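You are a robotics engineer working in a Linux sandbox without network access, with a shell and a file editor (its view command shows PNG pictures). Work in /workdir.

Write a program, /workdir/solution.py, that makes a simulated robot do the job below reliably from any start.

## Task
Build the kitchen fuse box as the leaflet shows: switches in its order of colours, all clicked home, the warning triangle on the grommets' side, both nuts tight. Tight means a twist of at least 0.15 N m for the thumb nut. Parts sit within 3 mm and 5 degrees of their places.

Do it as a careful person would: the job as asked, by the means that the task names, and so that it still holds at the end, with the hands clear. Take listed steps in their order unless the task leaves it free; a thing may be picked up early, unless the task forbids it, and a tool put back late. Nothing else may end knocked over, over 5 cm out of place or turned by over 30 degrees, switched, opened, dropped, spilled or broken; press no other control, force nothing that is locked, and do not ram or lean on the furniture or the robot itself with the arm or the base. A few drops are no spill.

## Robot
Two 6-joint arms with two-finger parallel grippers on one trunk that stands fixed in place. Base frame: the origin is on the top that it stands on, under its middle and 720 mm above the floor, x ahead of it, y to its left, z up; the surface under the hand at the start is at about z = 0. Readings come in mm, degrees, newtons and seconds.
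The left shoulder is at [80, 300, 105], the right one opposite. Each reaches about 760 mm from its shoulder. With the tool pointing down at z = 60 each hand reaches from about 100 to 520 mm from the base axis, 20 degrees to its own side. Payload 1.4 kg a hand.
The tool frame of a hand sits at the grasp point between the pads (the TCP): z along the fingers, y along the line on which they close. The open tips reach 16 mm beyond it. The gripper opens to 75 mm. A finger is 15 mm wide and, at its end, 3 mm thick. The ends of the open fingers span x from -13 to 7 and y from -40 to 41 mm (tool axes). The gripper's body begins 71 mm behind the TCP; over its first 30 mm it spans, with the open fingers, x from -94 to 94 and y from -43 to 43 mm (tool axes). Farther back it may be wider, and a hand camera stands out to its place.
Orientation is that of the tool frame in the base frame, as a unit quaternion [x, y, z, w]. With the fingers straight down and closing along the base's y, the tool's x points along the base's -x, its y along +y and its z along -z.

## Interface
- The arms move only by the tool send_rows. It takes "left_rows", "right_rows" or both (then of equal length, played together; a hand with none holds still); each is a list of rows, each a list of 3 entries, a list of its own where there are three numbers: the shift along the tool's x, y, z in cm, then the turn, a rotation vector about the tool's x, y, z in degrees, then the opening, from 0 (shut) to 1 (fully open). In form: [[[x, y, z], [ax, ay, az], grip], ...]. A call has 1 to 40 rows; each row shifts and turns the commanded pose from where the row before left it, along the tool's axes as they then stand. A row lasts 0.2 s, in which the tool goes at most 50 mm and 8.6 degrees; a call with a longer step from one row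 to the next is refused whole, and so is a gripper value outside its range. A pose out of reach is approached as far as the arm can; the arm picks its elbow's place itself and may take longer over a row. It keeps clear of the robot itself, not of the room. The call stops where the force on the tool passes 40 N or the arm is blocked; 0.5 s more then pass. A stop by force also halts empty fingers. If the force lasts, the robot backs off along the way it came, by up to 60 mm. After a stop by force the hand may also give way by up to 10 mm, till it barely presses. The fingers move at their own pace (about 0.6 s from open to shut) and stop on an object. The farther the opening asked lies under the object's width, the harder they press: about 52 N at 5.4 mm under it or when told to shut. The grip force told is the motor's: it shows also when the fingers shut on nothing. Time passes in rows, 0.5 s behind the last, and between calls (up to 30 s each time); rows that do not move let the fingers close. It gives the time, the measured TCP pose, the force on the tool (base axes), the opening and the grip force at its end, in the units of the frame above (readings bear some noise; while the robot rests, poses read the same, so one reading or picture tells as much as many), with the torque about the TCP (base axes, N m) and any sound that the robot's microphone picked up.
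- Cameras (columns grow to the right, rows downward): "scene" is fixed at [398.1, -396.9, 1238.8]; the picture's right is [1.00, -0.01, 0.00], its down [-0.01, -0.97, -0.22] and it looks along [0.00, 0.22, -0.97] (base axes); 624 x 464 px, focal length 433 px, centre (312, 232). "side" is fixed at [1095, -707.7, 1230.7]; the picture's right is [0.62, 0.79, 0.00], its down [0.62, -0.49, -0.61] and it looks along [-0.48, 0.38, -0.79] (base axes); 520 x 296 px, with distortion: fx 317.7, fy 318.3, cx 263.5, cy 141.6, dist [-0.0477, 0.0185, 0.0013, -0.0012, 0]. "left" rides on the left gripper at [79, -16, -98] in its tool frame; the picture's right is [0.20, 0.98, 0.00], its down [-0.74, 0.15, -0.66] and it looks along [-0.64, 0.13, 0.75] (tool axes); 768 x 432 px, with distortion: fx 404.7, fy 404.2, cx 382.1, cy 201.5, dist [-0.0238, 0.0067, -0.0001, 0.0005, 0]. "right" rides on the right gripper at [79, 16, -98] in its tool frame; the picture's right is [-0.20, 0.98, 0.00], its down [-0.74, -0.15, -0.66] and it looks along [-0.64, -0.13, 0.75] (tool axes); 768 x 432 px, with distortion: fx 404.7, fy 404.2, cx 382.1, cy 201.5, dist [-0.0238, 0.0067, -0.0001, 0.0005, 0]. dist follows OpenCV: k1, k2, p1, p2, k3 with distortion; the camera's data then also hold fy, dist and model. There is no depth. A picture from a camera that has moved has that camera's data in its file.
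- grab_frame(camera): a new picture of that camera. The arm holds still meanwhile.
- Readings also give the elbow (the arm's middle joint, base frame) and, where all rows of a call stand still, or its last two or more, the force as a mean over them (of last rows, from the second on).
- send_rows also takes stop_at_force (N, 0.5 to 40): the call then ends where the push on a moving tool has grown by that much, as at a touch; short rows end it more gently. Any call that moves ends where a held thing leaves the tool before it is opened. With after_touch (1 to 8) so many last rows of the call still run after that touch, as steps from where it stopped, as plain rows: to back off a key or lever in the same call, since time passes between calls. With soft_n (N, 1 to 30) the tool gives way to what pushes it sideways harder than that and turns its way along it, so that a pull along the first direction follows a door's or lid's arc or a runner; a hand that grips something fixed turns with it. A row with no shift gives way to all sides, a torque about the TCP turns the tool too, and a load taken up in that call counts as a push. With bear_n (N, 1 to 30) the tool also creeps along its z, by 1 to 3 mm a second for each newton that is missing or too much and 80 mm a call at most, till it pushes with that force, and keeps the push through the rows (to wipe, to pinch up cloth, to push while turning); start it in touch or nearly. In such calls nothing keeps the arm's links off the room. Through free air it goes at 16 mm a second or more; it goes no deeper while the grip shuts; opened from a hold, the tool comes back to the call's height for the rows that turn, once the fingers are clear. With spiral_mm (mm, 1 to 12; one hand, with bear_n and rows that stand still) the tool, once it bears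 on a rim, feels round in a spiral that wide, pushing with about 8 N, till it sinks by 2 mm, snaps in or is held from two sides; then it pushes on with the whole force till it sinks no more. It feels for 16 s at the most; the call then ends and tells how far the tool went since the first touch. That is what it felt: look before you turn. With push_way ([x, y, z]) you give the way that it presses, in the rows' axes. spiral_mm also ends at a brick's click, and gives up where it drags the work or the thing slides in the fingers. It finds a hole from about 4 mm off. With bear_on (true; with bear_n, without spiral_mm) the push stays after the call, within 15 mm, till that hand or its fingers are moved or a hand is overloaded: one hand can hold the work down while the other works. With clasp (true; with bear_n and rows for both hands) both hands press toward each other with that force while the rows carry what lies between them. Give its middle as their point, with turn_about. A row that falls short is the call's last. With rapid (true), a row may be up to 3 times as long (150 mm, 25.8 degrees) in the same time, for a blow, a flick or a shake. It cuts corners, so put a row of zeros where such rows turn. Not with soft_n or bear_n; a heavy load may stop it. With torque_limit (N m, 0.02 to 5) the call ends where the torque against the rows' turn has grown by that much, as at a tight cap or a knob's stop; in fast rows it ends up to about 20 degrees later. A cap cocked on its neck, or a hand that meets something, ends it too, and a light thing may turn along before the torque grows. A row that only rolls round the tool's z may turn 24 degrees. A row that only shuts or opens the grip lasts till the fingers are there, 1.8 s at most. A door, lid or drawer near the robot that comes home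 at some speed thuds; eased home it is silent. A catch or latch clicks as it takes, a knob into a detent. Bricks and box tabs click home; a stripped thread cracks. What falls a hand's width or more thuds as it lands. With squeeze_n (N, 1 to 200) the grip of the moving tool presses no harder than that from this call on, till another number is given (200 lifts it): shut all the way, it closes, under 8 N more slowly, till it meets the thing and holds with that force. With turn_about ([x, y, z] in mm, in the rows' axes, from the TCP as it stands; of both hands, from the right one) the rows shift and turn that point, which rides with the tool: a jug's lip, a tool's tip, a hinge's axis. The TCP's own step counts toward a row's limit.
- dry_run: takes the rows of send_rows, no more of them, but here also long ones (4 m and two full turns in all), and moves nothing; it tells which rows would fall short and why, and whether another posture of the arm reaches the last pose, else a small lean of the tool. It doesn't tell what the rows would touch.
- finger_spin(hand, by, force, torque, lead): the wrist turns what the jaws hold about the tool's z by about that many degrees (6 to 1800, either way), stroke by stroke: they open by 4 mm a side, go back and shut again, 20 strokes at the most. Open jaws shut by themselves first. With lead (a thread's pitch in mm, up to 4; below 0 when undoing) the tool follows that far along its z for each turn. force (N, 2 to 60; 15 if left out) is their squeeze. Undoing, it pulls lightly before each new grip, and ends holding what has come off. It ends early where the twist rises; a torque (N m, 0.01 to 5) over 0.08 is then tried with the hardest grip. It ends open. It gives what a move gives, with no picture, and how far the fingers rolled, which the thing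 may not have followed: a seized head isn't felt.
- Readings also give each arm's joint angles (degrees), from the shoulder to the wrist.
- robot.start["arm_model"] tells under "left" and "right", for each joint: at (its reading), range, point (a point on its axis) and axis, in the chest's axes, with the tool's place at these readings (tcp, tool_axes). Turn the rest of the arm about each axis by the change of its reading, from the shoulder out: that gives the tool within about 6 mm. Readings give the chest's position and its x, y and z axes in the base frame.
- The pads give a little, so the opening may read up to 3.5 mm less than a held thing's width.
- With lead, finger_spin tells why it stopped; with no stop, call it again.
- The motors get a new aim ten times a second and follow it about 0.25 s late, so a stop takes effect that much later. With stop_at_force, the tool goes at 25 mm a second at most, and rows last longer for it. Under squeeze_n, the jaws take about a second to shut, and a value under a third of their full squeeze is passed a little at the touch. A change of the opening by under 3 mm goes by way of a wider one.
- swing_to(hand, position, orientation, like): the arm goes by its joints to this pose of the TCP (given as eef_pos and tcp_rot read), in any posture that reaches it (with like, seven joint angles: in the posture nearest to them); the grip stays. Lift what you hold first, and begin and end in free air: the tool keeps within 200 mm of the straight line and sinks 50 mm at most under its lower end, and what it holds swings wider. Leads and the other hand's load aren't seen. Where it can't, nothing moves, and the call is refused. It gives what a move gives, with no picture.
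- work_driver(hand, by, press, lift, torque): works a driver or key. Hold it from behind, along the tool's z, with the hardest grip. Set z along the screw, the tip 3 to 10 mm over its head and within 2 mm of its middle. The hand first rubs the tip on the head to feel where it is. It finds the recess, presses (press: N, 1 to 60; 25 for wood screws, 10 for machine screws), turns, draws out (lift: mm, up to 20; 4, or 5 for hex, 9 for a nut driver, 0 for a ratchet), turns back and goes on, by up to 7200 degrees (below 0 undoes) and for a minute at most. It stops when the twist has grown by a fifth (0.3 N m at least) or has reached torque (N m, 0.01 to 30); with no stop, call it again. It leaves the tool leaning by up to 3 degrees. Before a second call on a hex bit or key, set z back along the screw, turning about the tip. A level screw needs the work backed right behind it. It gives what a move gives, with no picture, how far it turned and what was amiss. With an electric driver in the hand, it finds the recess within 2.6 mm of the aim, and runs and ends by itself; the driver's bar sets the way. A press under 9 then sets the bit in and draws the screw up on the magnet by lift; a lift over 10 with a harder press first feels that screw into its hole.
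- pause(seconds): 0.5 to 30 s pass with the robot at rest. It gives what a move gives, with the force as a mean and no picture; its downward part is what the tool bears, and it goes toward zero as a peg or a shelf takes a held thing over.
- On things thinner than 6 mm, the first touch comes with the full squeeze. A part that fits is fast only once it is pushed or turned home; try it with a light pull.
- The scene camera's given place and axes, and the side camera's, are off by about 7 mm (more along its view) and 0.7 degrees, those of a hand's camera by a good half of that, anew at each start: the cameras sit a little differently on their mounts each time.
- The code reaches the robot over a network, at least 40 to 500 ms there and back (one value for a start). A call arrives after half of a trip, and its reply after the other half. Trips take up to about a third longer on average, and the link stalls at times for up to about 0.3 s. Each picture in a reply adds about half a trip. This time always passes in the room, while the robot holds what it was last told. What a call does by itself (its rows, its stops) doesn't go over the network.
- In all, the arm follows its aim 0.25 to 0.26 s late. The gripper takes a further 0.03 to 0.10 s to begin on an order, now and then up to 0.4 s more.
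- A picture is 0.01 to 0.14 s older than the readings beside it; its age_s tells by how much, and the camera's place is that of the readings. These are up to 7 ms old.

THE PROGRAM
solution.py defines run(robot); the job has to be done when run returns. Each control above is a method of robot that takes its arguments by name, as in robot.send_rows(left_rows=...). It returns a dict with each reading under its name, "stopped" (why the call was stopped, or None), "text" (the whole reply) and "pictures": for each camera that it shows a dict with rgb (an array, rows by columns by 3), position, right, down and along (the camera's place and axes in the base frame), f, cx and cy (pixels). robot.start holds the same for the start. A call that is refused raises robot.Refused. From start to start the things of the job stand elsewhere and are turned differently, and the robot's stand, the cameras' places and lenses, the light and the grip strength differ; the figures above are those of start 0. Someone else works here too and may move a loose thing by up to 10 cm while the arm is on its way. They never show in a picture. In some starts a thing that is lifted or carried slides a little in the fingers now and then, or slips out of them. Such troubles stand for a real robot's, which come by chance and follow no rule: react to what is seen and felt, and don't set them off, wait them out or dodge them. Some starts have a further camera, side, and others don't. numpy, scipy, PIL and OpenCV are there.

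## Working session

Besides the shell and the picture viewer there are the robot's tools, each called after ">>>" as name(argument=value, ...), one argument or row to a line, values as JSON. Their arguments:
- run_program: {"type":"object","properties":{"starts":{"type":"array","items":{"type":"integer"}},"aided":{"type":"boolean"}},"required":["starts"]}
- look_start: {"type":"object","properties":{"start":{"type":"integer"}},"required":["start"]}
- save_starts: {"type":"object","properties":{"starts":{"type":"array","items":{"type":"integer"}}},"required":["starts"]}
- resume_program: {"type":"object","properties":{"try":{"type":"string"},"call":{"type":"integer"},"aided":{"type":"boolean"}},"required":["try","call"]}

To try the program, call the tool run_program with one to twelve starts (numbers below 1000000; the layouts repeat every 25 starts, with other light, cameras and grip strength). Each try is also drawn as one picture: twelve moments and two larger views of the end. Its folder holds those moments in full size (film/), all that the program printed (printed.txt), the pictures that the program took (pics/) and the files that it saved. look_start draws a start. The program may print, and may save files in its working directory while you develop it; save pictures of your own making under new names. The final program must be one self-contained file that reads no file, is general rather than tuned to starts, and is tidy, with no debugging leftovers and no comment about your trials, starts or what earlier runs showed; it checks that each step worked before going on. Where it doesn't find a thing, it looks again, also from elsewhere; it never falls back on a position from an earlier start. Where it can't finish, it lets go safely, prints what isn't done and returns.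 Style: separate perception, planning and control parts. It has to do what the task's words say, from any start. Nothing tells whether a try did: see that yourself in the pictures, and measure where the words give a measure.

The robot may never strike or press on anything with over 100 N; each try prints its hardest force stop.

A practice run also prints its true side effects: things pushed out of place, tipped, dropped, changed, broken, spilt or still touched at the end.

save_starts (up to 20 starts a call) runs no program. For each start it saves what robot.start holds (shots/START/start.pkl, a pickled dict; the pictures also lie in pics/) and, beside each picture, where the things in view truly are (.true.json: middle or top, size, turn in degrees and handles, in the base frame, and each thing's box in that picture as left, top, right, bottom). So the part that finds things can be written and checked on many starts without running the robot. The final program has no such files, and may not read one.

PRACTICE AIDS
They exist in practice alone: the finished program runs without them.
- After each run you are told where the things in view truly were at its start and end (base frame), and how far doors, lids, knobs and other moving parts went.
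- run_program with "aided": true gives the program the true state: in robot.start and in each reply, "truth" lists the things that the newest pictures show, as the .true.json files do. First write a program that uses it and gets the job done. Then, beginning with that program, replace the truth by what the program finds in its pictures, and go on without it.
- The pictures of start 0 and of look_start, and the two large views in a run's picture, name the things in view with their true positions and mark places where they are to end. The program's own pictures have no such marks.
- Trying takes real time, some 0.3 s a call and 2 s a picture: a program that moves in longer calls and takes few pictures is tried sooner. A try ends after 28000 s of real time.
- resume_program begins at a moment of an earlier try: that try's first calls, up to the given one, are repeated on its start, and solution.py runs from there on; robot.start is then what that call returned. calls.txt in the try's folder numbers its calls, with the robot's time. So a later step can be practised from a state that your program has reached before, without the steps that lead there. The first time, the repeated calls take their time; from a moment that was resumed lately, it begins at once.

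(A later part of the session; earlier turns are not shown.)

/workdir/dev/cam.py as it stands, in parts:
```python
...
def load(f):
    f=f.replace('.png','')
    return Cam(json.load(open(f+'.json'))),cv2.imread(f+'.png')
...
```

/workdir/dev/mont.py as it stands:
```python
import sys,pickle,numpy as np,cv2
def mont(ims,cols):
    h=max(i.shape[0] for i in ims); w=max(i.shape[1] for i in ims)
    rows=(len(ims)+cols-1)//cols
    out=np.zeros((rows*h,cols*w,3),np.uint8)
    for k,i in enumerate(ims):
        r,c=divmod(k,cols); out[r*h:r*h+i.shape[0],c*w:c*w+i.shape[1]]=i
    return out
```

```bash
cd /workdir; cat src/50_arm.py dev/x_h.py dev/x_rec.py dev/x1.py dev/env.py dev/build.sh
```

```text
# ======================================================================================================
# Control: one arm
# ======================================================================================================


class Trouble(Exception):
    """A step did not go as planned."""


class Friction:
    """Learns how far each joint's aim has to lead it, by direction and load."""

    def __init__(self):
        self.factors = np.array([[0, -0.1, -0.1, -0.05, 0, 0], [0.52, 0.95, 1.05, 1.3, 1.12, 0.8],
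                                 [0, -0.04, 0, 0, 0, 0], [0, 0.1, 0.1, 0.3, 0, 0]]).T
        self.covariance = np.tile(np.diag([0.2, 0.25, 0.05, 0.05]) ** 2, (6, 1, 1))

    @staticmethod
    def features(directions, weight):
        load = weight - [0, 4.2, 5.2, 0.2, 0, 0]
        return np.stack([np.ones(6), directions, load, directions * load], 1)

    def lead(self, directions, weight):
        return (self.features(directions, weight) * self.factors).sum(1)

    def learn(self, directions, weight, lags):
        self.covariance += np.diag([0.035, 0.025, 0, 0]) ** 2
        for joint, features in enumerate(self.features(directions, weight)):
            if directions[joint]:
                link = self.covariance[joint] @ features
                gain = link / (features @ link + 0.18 ** 2)
                self.factors[joint] += gain * np.clip(lags[joint] - features @ self.factors[joint], -0.6, 0.6)
                self.covariance[joint] -= np.outer(gain, link)


class Arm:
    """Moves one arm by its joints, making up for their friction and their softness."""

    STIFFNESS = np.array([80.0, 80.0, 80.0, 10.0, 10.0, 10.0])
    JUMP = np.array([0.09, 0.17, 0.17, 0.14, 0.12, 0.15])

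    def __init__(self, robot, hand):
        self.robot, self.hand, self.side, self.model = robot, hand, hand.side, hand.model
        self.aim = self.model.tool.copy()
        self.grip = 1.0
        self.friction = Friction()
        self.reply = robot.start

    def read(self, reply):
        """Takes in a reply's readings; the tool's position refines the rounded joint angles."""
        self.reply = reply
        joints = np.array(reply[self.side + '_joint angles'])[self.model.USED]
        tool = self.model.forward(joints)
        jacobian = tool[:3, :3] @ self.model.jacobian(joints)[:3]
        miss = np.array(reply[self.side + '_eef_pos']) - tool[:3, 3]
        self.hand.moved_to(joints + jacobian.T @ np.linalg.solve(jacobian @ jacobian.T + 6 * np.eye(3), miss))
        self.hand.opening = reply[self.side + '_grip_width']
        if 'commanded pose is now the measured one' in reply['text']:
            self.aim = self.model.forward(self.hand.joints)

    def rows(self, postures, start):
        """Rows that take the commanded pose through the postures."""
        rows = []
        for pose in self.model.forward(np.clip(postures, *(self.model.limits + [0.7, -0.7]).T)):
            count = int(max(gap(start, pose)[0] / 48, gap(start, pose)[1] / 8.4)) + 1
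            for remaining in range(count, 0, -1):
                step = to_twist(inverse(start) @ pose) / remaining
                rows.append([(step[:3] / 10).tolist(), np.degrees(step[3:]).tolist(), float(self.grip)])
                start = start @ from_twist(step)
        return rows

    def send(self, postures, **options):
        rows = self.rows(postures, self.aim)
        for first in range(0, len(rows), 40):
            batch = rows[first:first + 40]
            reply = self.robot.send_rows(**{self.side + '_rows': batch}, **options)
            for move, rotation, _ in batch:
                self.aim = self.aim @ from_twist(np.r_[np.array(move) * 10, np.radians(rotation)])
            self.read(reply)
            if reply['stopped']:
                return False
        return True

    def lead(self, joints, directions=0.0):
        return self.friction.lead(np.zeros(6) + directions, self.model.weight(joints))

    def follow(self, postures, learn=True):
        """Goes through the postures and comes to rest at the last, with no pull left on the joints."""
        path = np.vstack([self.hand.joints, postures])
        directions = np.clip(np.diff(path, axis=0) / 0.03, -1, 1)
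        aims = [joints + self.lead(joints, way) for joints, way in zip(path[1:], directions)]
        first = path[0] + self.lead(path[0], 0.8 * directions[0])
        done = self.send([first] + aims + [aims[-1]] * 3 + [path[-1] + self.lead(path[-1])])
        if done and learn:
            run = path[-1] - path[max(0, len(path) - 5)]
            sure = (np.abs(run) > 0.5) & (run * directions[-1] >= np.abs(run))
            self.friction.learn(np.where(sure, directions[-1], 0), self.model.weight(path[-1]), aims[-1] - self.hand.joints)
        return done

    def line(self, joints, pace=1.0):
        """Postures on the straight way through joint space, easing in and out."""
        start = self.hand.joints
        distance, angle = gap(*self.model.forward([start, joints]))
        count = int(max(distance / 30, angle / 5.5, np.abs(joints - start).max() / 5.5) / pace) + 1
        return start + np.linspace(0, 1, count + 1)[1:, None] * (joints - start)

    def straight(self, pose, step=12.0):
        """Moves the tool along a straight line to where it truly has the pose."""
        start = self.hand.pose
        count = int(max(gap(start, pose)[0] / step, gap(start, pose)[1] / step * 4)) + 1
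        twist = to_twist(inverse(start) @ pose)
        return self.follow([self.hand.readings_for(start @ from_twist(twist * (k + 1) / count)) for k in range(count)])

    def settle(self, pose, point, tolerance, tries=10):
        """Nudges the tool to a pose with as few joints as will do, since each moves in small jumps.

        What counts is the error at a point of the tool's frame; the tolerance is a twist in the room's axes.
        """
        subsets = np.array(list(itertools.product([False, True], repeat=6))[1:])
        for attempt in range(tries + 1):
            here = self.hand.pose @ shift(*point)
            scale = np.kron(np.eye(2), here[:3, :3]) / tolerance[:, None]
            error = scale @ to_twist(inverse(here) @ pose @ shift(*point))
            if np.abs(error).max() < 1 + 0.05 * attempt or attempt == tries:
                return float(np.abs(error).max())
            jacobian = scale @ adjoint(shift(*np.negative(point))) @ self.model.jacobian(self.hand.joints)
            options = []
            for subset in subsets:
                step = np.zeros(6)
                step[subset] = np.linalg.lstsq(jacobian[:, subset], error, rcond=None)[0]
                step = np.sign(step) * np.maximum(np.abs(step), 1.3 * self.JUMP)
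                options.append((((error - jacobian @ step) ** 2).sum() + ((jacobian * self.JUMP * subset) ** 2).sum(), step))
            step = min(options, key=lambda option: option[0])[1]
            start = self.hand.joints
            aim = start + step + self.lead(start, np.sign(step))
            kick = np.sign(step) * np.maximum(0.45 - np.abs(step), 0)
            self.send([aim + kick, aim, aim, start + step + self.lead(start)])

    def push(self, joints, force, point):
        """What to add to the aim of the joints so that a point of the tool pushes with a force (room's axes)."""
        tool = self.model.forward(joints + self.hand.error(joints))
        force = tool[:3, :3].T @ force
        torques = np.degrees(self.model.jacobian(joints)).T @ np.r_[force, np.cross(point, force)] / 1000
        return np.degrees(torques / self.STIFFNESS)

    def set_grip(self, opening, **options):
        self.grip = float(np.clip(opening / 75.3, 0, 1))
        self.read(self.robot.send_rows(**{self.side + '_rows': [[[0, 0, 0], [0, 0, 0], self.grip]]}, **options))

def fmt(t): return np.round(np.array(t)*[1,1,1,57.3,57.3,57.3],2)
class Part(Link):
    def __init__(s,b,name,shape,pose,sp,parent=None): Link.__init__(s,b,pose,sp,parent); s.name=name; s.shape=shape
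    @property
    def middle(s): return apply(s.pose,s.shape.middle)
class X:
    def __init__(s,robot,side='right'):
        s.r=Rec(robot); s.b=Belief(); s.hand=Hand(s.b,robot.start,side); s.arm=Arm(s.r,s.hand); s.parts=[]; s.side=side; s.n=0
    def go(s,T,pace=1):
        q=s.hand.readings_for(T)
        for _ in range(30):
            if s.hand.model.leeway(q)>3: break
            p=T[:3,3].copy(); r=unit((p-s.hand.model.base)*[1,1,0]); T=shift(*p)@turn(np.cross(r,[0,0,1]),1.5)@shift(*-p)@T; q=s.hand.readings_for(T)
        assert s.hand.model.leeway(q)>2,(q,T)
        ok=s.arm.follow(s.arm.line(q,pace)); assert ok,s.arm.reply['text']
        assert 'out of reach' not in s.arm.reply['text'],s.arm.reply['text']
    def view(s):
        v=View(s.r.grab_frame(camera=s.side)['pictures'][s.side]); v.pose=s.hand.camera.pose; return v
    def others(s,p): return [Thing(s.hand.shape,s.hand.pose)]+[Thing(o.shape,o.pose) for o in s.parts if o is not p]
    def fit(s,v,p,within=14):
        v.pose=s.hand.camera.pose
        terms=p.terms()+carried(s.hand.camera.terms(),inverse(v.pose)@p.pose,-1); S=s.b.spread(terms)+np.diag(spreads(.1,.1,.05,.05)**2)
        g=align(v,Thing(p.shape,p.pose),s.others(p),S,within)
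        if g.good: s.b.update(terms,S,g)
        v.pose=s.hand.camera.pose
        print('  fit',p.name,g,fmt(g.twist),'' if g.good else 'BAD'); return g
    def fingers(s,v):
        terms=carried(s.hand.camera.terms()[-1:],inverse(s.hand.camera.local),-1); S=s.b.spread(terms)+np.diag(spreads(.15,.15,.05,.05)**2)
        f=align(v,Thing(s.hand.shape,s.hand.pose),[],S)
        if f.good: s.b.update(terms,S,f)
        v.pose=s.hand.camera.pose
    def find(s,v,name,shape,xy,rests=None,rad=40):
        r=template_search(v,shape,rests or [turn('z',a) for a in range(0,360,10)],np.array(xy,float),rad,s.others(None))
        p=Part(s.b,name,shape,r[0][1],spreads(10,.2,.2,8)); s.parts.append(p); s.fit(v,p,6); print(name,p.pose[:3,3],yaw_of(p.pose)); return p
    def calibrate(s):
        for i,(d,az,t) in enumerate([(310,15,18),(290,55,8),(300,-20,15),(290,95,5)]):
            s.go(aimed(s.hand,(335,-185,20),d,az,t)); v=s.view(); s.fingers(v)
            if i==0:
                r=template_search(v,base_shape(),[turn('z',a) for a in range(-102,-77,3)],np.array((330.,-185)),60,s.others(None))
                s.box=Part(s.b,'box',base_shape(),r[0][1],spreads(25,.2,.1,5)); s.parts.append(s.box)
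            s.fit(v,s.box,12); print(s.box.pose[:3,3],yaw_of(s.box.pose))
        print(s.hand.offset.value)
    def choose(s,options):
        return max(options,key=lambda o:min(s.hand.model.leeway(s.hand.readings_for(o[0])),6)+min(s.hand.model.leeway(s.hand.readings_for(o[1])),6)+.01*s.hand.model.leeway(s.hand.readings_for(o[1])))
    def pick(s,p,G,width,up=45,squeeze=200,look=True):
        a=s.arm; a.grip=min(1,(width+16)/75.3)
        s.go(shift(z=up)@p.pose@G)
        if look: s.fit(s.view(),p)
        a.straight(shift(z=12)@p.pose@G); a.straight(p.pose@G,4); e=a.settle(p.pose@G,[0,0,12],spreads(.8,.8,1,1))
        print('at grasp',e,fmt(to_twist(inverse(p.pose@G)@s.hand.pose)))
        q=s.hand.joints; a.set_grip(0,squeeze_n=squeeze); print('width',s.hand.opening,a.reply[s.side+'_grasp_force'],s.hand.joints-q)
        d=to_twist(inverse(p.pose@G)@s.hand.pose); d[[1,3,5]]=0
        p.parent=s.hand; p.local=inverse(G@from_twist(d)); R=np.kron(np.eye(2),p.local[:3,:3].T)
        s.slipcov=adjoint(inverse(p.local))@np.diag(np.r_[1,.3,1,np.radians([.7,2,.7])]**2)@adjoint(inverse(p.local)).T
        s.b.reset(p,s.slipcov); a.straight(shift(z=up)@s.hand.pose)
    def hover(s,p,seat,h,tol=.5):
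        for k in range(2):
            T=lambda:shift(z=h)@s.box.pose@seat@inverse(p.local)
            s.arm.straight(T(),6); v=s.view(); s.b.loosen(p,s.slipcov*.5); s.fit(v,s.box); s.fit(v,p)
        n=len(s.r.log); e=s.arm.settle(T(),p.local[:3,3],spreads(tol,1,.7,.7)); print('hover',e,len(s.r.log)-n,s.off(p,seat))
    def off(s,p,seat): return fmt(to_twist(inverse(s.box.pose@seat)@p.pose))
    def say(s,tag,p,seat):
        rp=s.arm.reply; print(tag,s.off(p,seat),'F',rp[s.side+'_contact_force'],'w',s.hand.opening,rp['stopped'],{k:v for k,v in rp.items() if 'sound' in k or 'heard' in k or 'micro' in k},[l for l in rp['text'].split('\n') if ':' not in l or 'click' in l])
    def press(s,p,seat,forces,h0,dx=(0,0)):
        a=s.arm; T=lambda h:shift(z=h)@s.box.pose@shift(*dx)@seat@inverse(p.local)
        a.follow([s.hand.readings_for(T(h)) for h in np.linspace(h0,0,int(h0/2)+1)[1:]],learn=False); s.say('down',p,seat)
        for F in forces:
            h=s.off(p,seat)[2]; q=s.hand.readings_for(T(h-1)); c=q+a.push(q,np.array([0,0,-F]),p.local[:3,3])
            a.send([c+a.lead(q,k*.7) for k in(1,-1,1,-1,0)]); s.say(f'F={F}',p,seat)
        q=s.hand.joints; a.send([q+a.lead(q)]*2); s.say('off',p,seat)
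    def release(s,p,width,up=40):
        s.arm.set_grip(width+6); p.local=inverse(s.box.pose)@p.pose; p.parent=s.box; s.b.reset(p,spreads(1,1,1,1))
        s.arm.straight(shift(z=up)@s.hand.pose,8); s.arm.set_grip(75); v=s.view(); s.fit(v,s.box); s.fit(v,p); print('placed',p.name,p.local[:3,3],yaw_of(p.local),p.local[:2,2]*57)
def grasp(x,y,tipz,yaw,pitch=0): return planar(x,y,yaw,tipz)@turn('y',-pitch)@DOWN@shift(z=-16)

import pickle, time
np.set_printoptions(precision=2,suppress=True,linewidth=200)
class Rec:
    def __init__(s,r): s.r=r; s.start=r.start; s.Refused=r.Refused; s.log=[('start',{},r.start,None)]; s.tag=None
    def __getattr__(s,n):
        f=getattr(s.r,n)
        def call(**k):
            o=f(**k); s.log.append((n,k,o,s.tag)); return o
        return call
    def save(s): pickle.dump(s.log,open('log.pkl','wb'))

def aimed(hand,target,dist,azim,tilt,side=0):
    """tool pose so that the camera looks at target"""
    R=turn('z',azim)@turn('y',-tilt)@DOWN@turn('x',side)
    cam=R@hand.camera.local
    ray=cam[:3,:3]@unit([0,-0.25,1])
    R[:3,3]=np.array(target)-ray*dist-cam[:3,3]
    return R
def run(robot):
    x=X(robot)
    try:
        x.calibrate(); a=x.arm
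        x.go(planar(310,-340,-40,150)@DOWN); v=x.view()
        bar=x.find(v,'bar',bar_shape(DEEP_BLUE),(305,-387))
        seat=shift(*POCKETS[0],FLOOR)
        _,_,G,seat=x.choose([(bar.pose@grasp(0,0,8,y),x.box.pose@seat@turn('z',k)@grasp(0,0,8,y),grasp(0,0,8,y),seat@turn('z',k)) for y in(0,180) for k in(0,180)])
        x.pick(bar,G,14); x.go(shift(z=100)@x.hand.pose if 0 else shift(z=150-x.hand.pose[2,3])@x.hand.pose)
        x.go(planar(320,-200,60,160)@DOWN); x.go(shift(z=80)@x.box.pose@seat@G)
        x.hover(bar,seat,10); x.press(bar,seat,[3,6,10,15,20,25,30],10); x.release(bar,14,60)
        x.go(planar(300,-230,20,160)@DOWN);x.go(planar(260,-330,-60,120)@DOWN@turn('z',0)); x.go(planar(215,-330,-130,120)@DOWN); v=x.view()
        g=x.find(v,'grommet',grommet_shape(),(187,-358)); seat=shift(*NOTCHES[1],FLOOR)
        _,_,G,seat=x.choose([(g.pose@grasp(0,0,8,y),x.box.pose@seat@turn('z',k)@grasp(0,0,8,y),grasp(0,0,8,y),seat@turn('z',k)) for y in(0,180) for k in(0,180)])
        x.pick(g,G,13,60); x.go(shift(z=150-x.hand.pose[2,3])@x.hand.pose); x.go(shift(z=90)@x.box.pose@seat@G); x.go(shift(z=50)@x.box.pose@seat@G)
        x.hover(g,seat,25); x.press(g,seat,[3,6,10,15,20,25,30],25); x.release(g,13,60)
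        x.go(shift(z=150-x.hand.pose[2,3])@x.hand.pose)
        x.go(planar(290,-110,70,160)@turn('y',-10)@DOWN); v=x.view()
        k=x.find(v,'blue',switch_shape(BLUE),(298,-12)); seat=shift(27,0,FLOOR+1)
        _,_,G=x.choose([(k.pose@grasp(0,0,62,y,15)@shift(3),x.box.pose@seat@grasp(0,0,62,y,15),grasp(0,0,62,y,15)@shift(3)) for y in(0,180)])
        x.pick(k,G,45,45); x.go(shift(z=60)@x.box.pose@seat@G)
        x.hover(k,seat,11); x.press(k,seat,[3,6,10,15,20,25,30],11); x.release(k,45,40)
        x.go(planar(300,-230,40,160)@DOWN); v=x.view(); x.fit(v,x.box)
        for p in (bar,g,k): x.fit(v,p); print(p.name,p.local[:3,3])
    finally: x.r.save()
import sys,pickle,json,time,glob,os
sys.path.insert(0,'/workdir/dev')
for _f in sorted(glob.glob('/workdir/src/[0-9]*.py')): exec(compile(open(_f).read(),_f,'exec'))
from mont import mont
np.set_printoptions(precision=2,suppress=True,linewidth=200)
_s=open('/workdir/dev/core.py').read(); exec(_s[_s.index('def toview'):])
def start(s): return pickle.load(open(f'/workdir/shots/{s}/start.pkl','rb'))
def truth(s): return json.load(open(f'/workdir/shots/{s}/pics/000_scene.true.json'))['things']
#!/bin/bash
# build.sh [extra files...] : concatenates the modules (and experiment files) into solution.py
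cd /workdir; cat src/[0-9]*.py "$@" > solution.py; python3 -c "import ast;ast.parse(open('solution.py').read())" && wc -l solution.py
```

```bash
cd /workdir; cat dev/tp.py dev/tpall.sh dev/show.py; ls shots | head -40; ls shots/0 shots/0/pics
```

```text
exec(open('/workdir/dev/env.py').read())
def truth_pose(kind,t):
    rest=kind.rests[0 if t['tilt']<45 else 1]
    return planar(t['centre'][0],t['centre'][1],t['yaw'],t['foot_top_z'][0]+(3 if 'comb' in kind.name and t['tilt']<45 else 0))@rest
def match(kind,name): return kind.name==name or (kind.name.endswith('breaker') and name.startswith(kind.name.split()[0]) and name.endswith('breaker'))
def fixtures(hands):
    out=[rod(np.array([0,0,0.]),np.array([0,0,900.]),16),rod(np.array([0,0,0.]),np.array([0,0,45.]),45)]
    for h in hands: out+=[Thing(Shape([block(both(36),both(100),(0,20),BLACK),cylinder((0,0),26,(20,120),BLACK)]),shift(*h.model.base))]
    return out
if __name__=='__main__':
  seats0=leaflet_seats()
  t0=time.time(); print({s.kind.name:len(s.kind.grasps) for s in seats0},time.time()-t0)
  B=pickle.load(open('/workdir/dev/boxes.pkl','rb'))
  for s in map(int,sys.argv[1:]):
    st=start(s); b=Belief(); hands=[Hand(b,st,k) for k in('left','right')]; box=B[s].copy(); box=planar(box[0,3]+3,box[1,3],-90)
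    fix=fixtures(hands)+[Thing(base_shape(),box),Thing(stand_shape(425,300),box@shift(-55,150,0))]
    if s!=5: fix.append(Thing(holder_shape(),box@shift(-265,-62,0)))
    loose=[]; tr=list(truth(s))
    for seat in seats0:
        t=next((t for t in tr if match(seat.kind,t['name'])),None)
        if t: tr.remove(t); loose.append(Thing(seat.kind.shape,truth_pose(seat.kind,t)))
        else: loose.append(Thing(seat.kind.shape,planar(200,420*np.sign(box[1,3])+30*len(loose)-480,0,-1e-3)))
    line=[]; t0=time.time()
    for seat,p in zip(seats0,loose):
        nut='nut' in seat.kind.name
        out=''; 
        for leg in range(4):
            others=fix+[o for o in loose if o is not p and not(o.pose[2,3]==-1e-3)]
            sp=Space(others); tf=Transfer(hands,sp,box,seat); m=tf.first_move(p.pose)
            if m is None: out+='FAIL' + ('(seat)' if not np.isfinite(tf.at_seat).any() else '')+str(p.pose[:2,3].round()); break
            h=m.hand; g=m.grasp; out+=f'{"DRAG"*(m.way=="drag")}{h.side[0]}{g.slant:.0f}/{g.width:.0f}:{m.cost:.0f} '
            tgt=box@m.target if (m.way=='seat') else m.target
            h.joints=np.array([0,-5,75,72,90,0.])
            if find_path(h,Space(others+[p]),hand_hull((g.opening(7)),6),(g.opening(7)),h.readings_for(p.pose@g.pose@g.back)) is None: out+='NOPATH1 '
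            h.joints=h.readings_for(LIFT@p.pose@g.pose)
            balls=np.vstack([hand_hull(g.width,6),np.pad(apply(inverse(g.pose),seat.kind.shape.skin),((0,0),(0,1)))])
            goal=leaned(h,(box@seat.entry[0]@m.target if (m.way=='seat') else LIFT@tgt)@g.pose,15)
            if m.way=='drag': pass
            elif goal is None: out+='NOENTRY '
            elif find_path(h,sp,balls,g.width,goal) is None: out+='NOPATH2 '
            p.pose=tgt
            if (m.way=='seat'): break
        p.pose=box@seat.pose
        line.append(seat.kind.name.split()[0][:3]+seat.kind.name.split()[-1][:2]+' '+out)
    print(s,box[:2,3],f'{time.time()-t0:.0f}s','| '.join(line),flush=True)
#!/bin/bash
cd /workdir; export OMP_NUM_THREADS=1 OPENBLAS_NUM_THREADS=1
python3 dev/tp.py $1 > /tmp/tp1.txt 2>&1 &
python3 dev/tp.py $2 > /tmp/tp2.txt 2>&1; wait
cat /tmp/tp1.txt /tmp/tp2.txt | grep -v '^{' | python3 -c "
import sys,re
for l in sys.stdin:
    ps=l.strip().split('|'); n=len(re.findall(r'[lr]-?\d+/',l))
    bad=[p for p in ps[1:] if 'FAIL' in p or 'NO' in p or 'DRAG' in p or any(int(c)>15 for c in re.findall(r':(\d+)',p)) or any(int(c)>5 for c in re.findall(r':(\d+)',p)[-1:]) ]
    print(ps[0],n,'|'.join(bad))"
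import sys,glob,cv2,os
sys.path.insert(0,os.path.dirname(__file__))
from mont import mont
# show.py out cols scale files...
out,cols,sc=sys.argv[1],int(sys.argv[2]),float(sys.argv[3])
ims=[]
for f in sys.argv[4:]:
    im=cv2.imread(f)
    if 'left' in f or 'right' in f: im=im[::-1,::-1].copy()
    im=cv2.resize(im,None,fx=sc,fy=sc,interpolation=cv2.INTER_CUBIC if sc>1 else cv2.INTER_AREA)
    cv2.putText(im,os.path.basename(f)[:-4],(5,18),0,0.6,(0,255,255),2); ims.append(im)
cv2.imwrite(out,mont(ims,cols))
0
1
10
11
12
13
14
15
16
17
18
19
2
20
21
22
23
24
3
4
5
6
7
8
9
shots/0:
pics
start.pkl

shots/0/pics:
000_left.json
000_left.png
000_left.true.json
000_right.json
000_right.png
000_right.true.json
000_scene.json
000_scene.png
000_scene.true.json
000_side.json
000_side.png
000_side.true.json
```

View /workdir/start0/pics/000_scene.png

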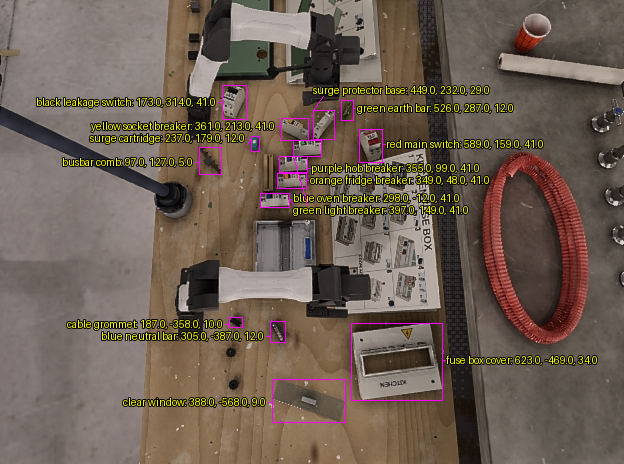

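```bash
cd /workdir; python3 -c "
import json
for t in json.load(open('shots/0/pics/000_scene.true.json'))['things']: print(t)
"; ls runs/010_start0 runs/010_start0/pics | head -80; cat dev/maps.py; ls view | head -50
```

```text
{'name': 'busbar comb', 'centre': [97.0, 127.0, 5.0], 'size': [106.0, 10.0, 26.0], 'yaw': -54.0, 'tilt': 90, 'foot_top_z': [0.0, 10.0], 'box': [199, 147, 221, 174]}
{'name': 'cable grommet', 'centre': [178.0, -248.0, 10.0], 'size': [32.0, 13.0, 20.0], 'yaw': 167.0, 'tilt': 0, 'foot_top_z': [0.0, 21.0]}
{'name': 'cable grommet', 'centre': [187.0, -358.0, 10.0], 'size': [32.0, 13.0, 20.0], 'yaw': -32.0, 'tilt': 0, 'foot_top_z': [0.0, 21.0], 'box': [229, 317, 242, 327]}
{'name': 'fuse box cover', 'centre': [623.0, -469.0, 34.0], 'size': [210.0, 170.0, 68.0], 'yaw': -174.0, 'tilt': 0, 'foot_top_z': [0.0, 69.0], 'box': [351, 323, 442, 400]}
{'name': 'red main switch', 'centre': [589.0, 159.0, 41.0], 'size': [36.0, 82.0, 81.0], 'yaw': 19.0, 'tilt': 0, 'foot_top_z': [0.0, 81.0], 'box': [359, 129, 382, 162]}
{'name': 'surge protector base', 'centre': [449.0, 232.0, 29.0], 'size': [18.0, 82.0, 58.0], 'yaw': 143.0, 'tilt': 0, 'foot_top_z': [0.0, 58.0], 'box': [313, 110, 334, 139]}
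{'name': 'black leakage switch', 'centre': [173.0, 314.0, 41.0], 'size': [36.0, 82.0, 81.0], 'yaw': 157.0, 'tilt': 0, 'foot_top_z': [0.0, 81.0], 'box': [222, 85, 246, 119]}
{'name': 'purple hob breaker', 'centre': [355.0, 99.0, 41.0], 'size': [18.0, 82.0, 81.0], 'yaw': -87.0, 'tilt': 0, 'foot_top_z': [0.0, 81.0], 'box': [279, 156, 307, 172]}
{'name': 'blue oven breaker', 'centre': [298.0, -12.0, 41.0], 'size': [18.0, 82.0, 81.0], 'yaw': -87.0, 'tilt': 0, 'foot_top_z': [0.0, 81.0], 'box': [260, 193, 289, 207]}
{'name': 'yellow socket breaker', 'centre': [361.0, 213.0, 41.0], 'size': [18.0, 82.0, 81.0], 'yaw': -119.0, 'tilt': 0, 'foot_top_z': [0.0, 81.0], 'box': [281, 118, 308, 140]}
{'name': 'orange fridge breaker', 'centre': [349.0, 48.0, 41.0], 'size': [18.0, 82.0, 81.0], 'yaw': -86.0, 'tilt': 0, 'foot_top_z': [0.0, 81.0], 'box': [277, 173, 306, 188]}
{'name': 'green light breaker', 'centre': [397.0, 149.0, 41.0], 'size': [18.0, 82.0, 81.0], 'yaw': -86.0, 'tilt': 0, 'foot_top_z': [0.0, 81.0], 'box': [293, 140, 321, 156]}
{'name': 'surge cartridge', 'centre': [237.0, 179.0, 12.0], 'size': [17.0, 38.0, 24.0], 'yaw': 174.0, 'tilt': 0, 'foot_top_z': [0.0, 25.0], 'box': [251, 136, 259, 151]}
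{'name': 'blue neutral bar', 'centre': [305.0, -387.0, 12.0], 'size': [60.0, 14.0, 23.0], 'yaw': -61.0, 'tilt': 0, 'foot_top_z': [0.0, 23.0], 'box': [270, 321, 285, 342]}
{'name': 'green earth bar', 'centre': [526.0, 287.0, 12.0], 'size': [60.0, 14.0, 23.0], 'yaw': -115.0, 'tilt': 0, 'foot_top_z': [0.0, 23.0], 'box': [341, 100, 353, 120]}
{'name': 'clear window', 'centre': [388.0, -568.0, 9.0], 'size': [189.0, 54.0, 18.0], 'yaw': -18.0, 'tilt': 0, 'foot_top_z': [0.0, 18.0], 'box': [272, 379, 345, 422]}
runs/010_start0:
calls.txt
film
film.png
log.pkl
pics
printed.txt
solution.py

runs/010_start0/pics:
000_left.json
000_left.png
000_right.json
000_right.png
000_scene.json
000_scene.png
000_side.json
000_side.png
002_right.json
002_right.png
005_right.json
005_right.png
008_right.json
008_right.png
011_right.json
011_right.png
014_right.json
014_right.png
016_right.json
016_right.png
032_right.json
032_right.png
034_right.json
034_right.png
056_right.json
056_right.png
062_right.json
062_right.png
065_right.json
065_right.png
exec(open('/workdir/dev/env.py').read())
B=pickle.load(open('/workdir/dev/boxes.pkl','rb')); ims=[]
for s in map(int,sys.argv[2:]):
    v=View(start(s)['pictures']['scene']); P=2.0
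    ys,xs=np.meshgrid(np.arange(850,-750,-P),np.arange(800,-100,-P)); g=np.stack([xs,ys,0*xs],-1)
    im=np.clip(v.sample(v.project(g)),0,255).astype(np.uint8)[...,::-1].copy()
    f=lambda p:(int((850-p[1])/P),int((800-p[0])/P))
    for t in truth(s): cv2.circle(im,f(t['centre']),2,(255,0,255),-1)
    box=planar(B[s][0,3]+3,B[s][1,3],-90); st=Thing(stand_shape(407,284),box@shift(-44,124,0))
    c=apply(st.pose,st.shape.corners[[0,1,5,4]]); c=v.on_level(v.project(c),0); cv2.polylines(im,[np.array([f(p) for p in c])],True,(0,255,0),1)
    for y in(300,-300): cv2.circle(im,f([60,y]),3,(0,255,255),-1); cv2.circle(im,f([60,y]),int(600/P),(0,255,255),1)
    cv2.putText(im,str(s),(5,25),0,.9,(0,255,255),2); ims.append(im)
cv2.imwrite(sys.argv[1],mont(ims,2))
a.png
b.png
c.png
s0.png
sc0.png
sc1.png
sc2.png
sc3.png
t1.png
t2.png
```

```bash
cd /workdir; ls runs/010_start0/pics/*.png | tail -20; python3 dev/show.py view/a.png 2 0.9 runs/010_start0/pics/002_right.png runs/010_start0/pics/014_right.png runs/010_start0/pics/034_right.png runs/010_start0/pics/065_right.png; cat runs/010_start0/printed.txt | head -70
```

```text
runs/010_start0/pics/000_left.png
runs/010_start0/pics/000_right.png
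runs/010_start0/pics/000_scene.png
runs/010_start0/pics/000_side.png
runs/010_start0/pics/002_right.png
runs/010_start0/pics/005_right.png
runs/010_start0/pics/008_right.png
runs/010_start0/pics/011_right.png
runs/010_start0/pics/014_right.png
runs/010_start0/pics/016_right.png
runs/010_start0/pics/032_right.png
runs/010_start0/pics/034_right.png
runs/010_start0/pics/056_right.png
runs/010_start0/pics/062_right.png
runs/010_start0/pics/065_right.png
  fit box edges 0.69 of 552, colours 0.95 [-0.26  6.9  -9.09 -2.15 -2.72 -3.84] 
[ 339.52 -173.1     0.  ] -87.42775051408593
  fit box edges 0.71 of 628, colours 0.95 [-2.64 -2.31  2.24 -0.05  0.78 -0.01] 
[ 346.2  -177.62    0.  ] -90.3248440121856
  fit box edges 0.66 of 587, colours 0.97 [ 0.1   0.69  0.66  0.13 -0.05  0.01] 
[ 346.46 -176.22    0.  ] -90.03571704194631
  fit box edges 0.71 of 549, colours 0.96 [-1.32 -1.82 -0.13 -0.24  0.24  0.04] 
[ 347.45 -177.29   -0.  ] -90.46124049828778
[-0.63  0.58 -1.08 -2.63 -0.73  2.39]
  fit bar edges 0.54 of 213, colours 0.62 [ 0.69  0.29  0.07  0.01  0.04 -1.84] 
bar [ 320.88 -389.43    0.01] 118.20764648029407
  fit bar edges 0.49 of 281, colours 0.74 [-0.95  0.67 -0.26 -0.06 -0.01 -0.1 ] 
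at grasp 0.9613774627893391 [-0.67 -0.34 -0.63 -0.21 -0.23 -0.22]
width 13.0 51.7 [0. 0. 0. 0. 0. 0.]
  fit box edges 0.51 of 372, colours 0.97 [-0.27 -1.12  0.6   0.03 -0.03 -0.06] 
  fit bar edges 0.47 of 202, colours 0.76 [-0.18  0.2  -0.22  0.31 -0.    0.15] 
  fit box edges 0.51 of 364, colours 0.95 [-0.   -0.38  0.17  0.07 -0.03 -0.02] 
  fit bar edges 0.43 of 201, colours 0.74 [-0.13  0.09 -0.16  0.16  0.05 -0.02] 
hover 1.1616320662046062 4 [-0.03  0.09  8.84  0.11  0.19 -0.49]
down [-0.28  0.2   1.29  0.2   0.21 -0.24] F [-2.3, -0.9, -0.7] w 13.0 None {} []
F=3 [-0.37  0.2   1.11  0.13  0.31 -0.19] F [-0.7, -0.2, 0.1] w 13.0 None {} []
F=6 [-0.83  0.32  0.68  0.11  0.41 -0.19] F [1.7, 1.8, 4.0] w 13.0 None {} []
F=10 [-1.31  0.35 -0.6   0.07  0.47 -0.16] F [0.2, 0.8, 7.6] w 13.0 None {'heard': 'snap'} []
F=15 [-1.27  0.06 -0.86 -0.02  0.43 -0.14] F [0.3, 0.2, 13.0] w 13.0 None {} []
F=20 [-1.46 -0.13 -0.96 -0.05  0.43 -0.11] F [0.0, 1.7, 17.6] w 13.0 None {} []
F=25 [-1.41 -0.46 -1.42 -0.17  0.46 -0.24] F [-0.3, 0.1, 23.3] w 13.0 None {} []
F=30 [-0.48 -2.65 -3.98 -0.67  0.2  -0.11] F [0.6, 0.6, 27.6] w 13.0 None {} []
off [-1.15  0.53  0.06  0.29  0.4  -0.21] F [2.1, 0.1, 1.0] w 13.0 None {} []
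  fit box edges 0.69 of 483, colours 0.95 [-0.23 -0.91 -0.27 -0.03  0.07  0.  ] 
  fit bar edges 0.63 of 272, colours 0.80 [ 0.29  1.13  0.76  0.78 -0.07 -0.28] 
placed bar [-25.8   64.26  15.73] -0.4317480302819116 [ 0.23 -0.74]
  fit grommet edges 0.65 of 130, colours 0.83 [ 0.36 -0.11  0.27 -0.01 -0.12 -2.79] 
grommet [ 198.54 -357.64    0.02] 147.24271741862592
  fit grommet edges 0.51 of 140, colours 0.83 [-1.85 -0.47  0.41  0.05  0.08  0.18] 
at grasp 18.270333677473708 [  0.31  -0.07 -14.62   0.08   0.25  -0.02]
width 0.0 40.2 [-0.   -0.01 -0.01  0.01 -0.   -0.  ]
Traceback (most recent call last):
  File "solution.py", line 1184, in run
    x.pick(g,G,13,60); x.go(shift(z=150-x.hand.pose[2,3])@x.hand.pose); x.go(shift(z=90)@x.box.pose@seat@G); x.go(shift(z=50)@x.box.pose@seat@G)
                       ~~~~^^^^^^^^^^^^^^^^^^^^^^^^^^^^^^^^^^^^^^^^^^^
  File "solution.py", line 1111, in go
    assert 'out of reach' not in s.arm.reply['text'],s.arm.reply['text']
           ^^^^^^^^^^^^^^^^^^^^^^^^^^^^^^^^^^^^^^^^^
AssertionError: t: 129.0
left_eef_pos: [398.2, 291.4, 117.2]
left_tcp_rot: [-0.004, 1.0, -0.01, -0.001]
left_contact_force: [0.0, -0.6, 0.2]
left_moment: [0.01, 0.02, 0.01]
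left_grip_width: 75.1
left_grasp_force: 0.2
left_joint angles: [0.7, 24.8, 0.0, 76.1, 79.1, 88.8, 1.2]
left_elbow: [189.4, 298.5, 343.0]
right_eef_pos: [193.1, -356.9, 158.5]
right_tcp_rot: [0.253, 0.967, -0.002, -0.003]
right_contact_force: [-0.4, 1.7, -2.4]
right_moment: [-0.1, -0.06, -0.05]
right_grip_width: 0.0
right_grasp_force: 39.5
right_joint angles: [-24.2, -17.3, 0.0, 111.6, 86.1, 90.3, 5.0]
right_elbow: [5.6, -275.5, 355.4]
right hand out of reach, approached as far as the arm can: row 3 (row 3: joint 4 at its end (1 is at the shoulder); short by 5.0 mm and 0.0 degrees)
right joints allow a turn about the tool's z of: [20.0, -40.0]
chest position: [0.1, -0.1, 105.0]
chest axes: [[1.0, 0.0, 0.0], [0.0, 1.0, 0.0], [0.0, 0.0, 1.0]]
```

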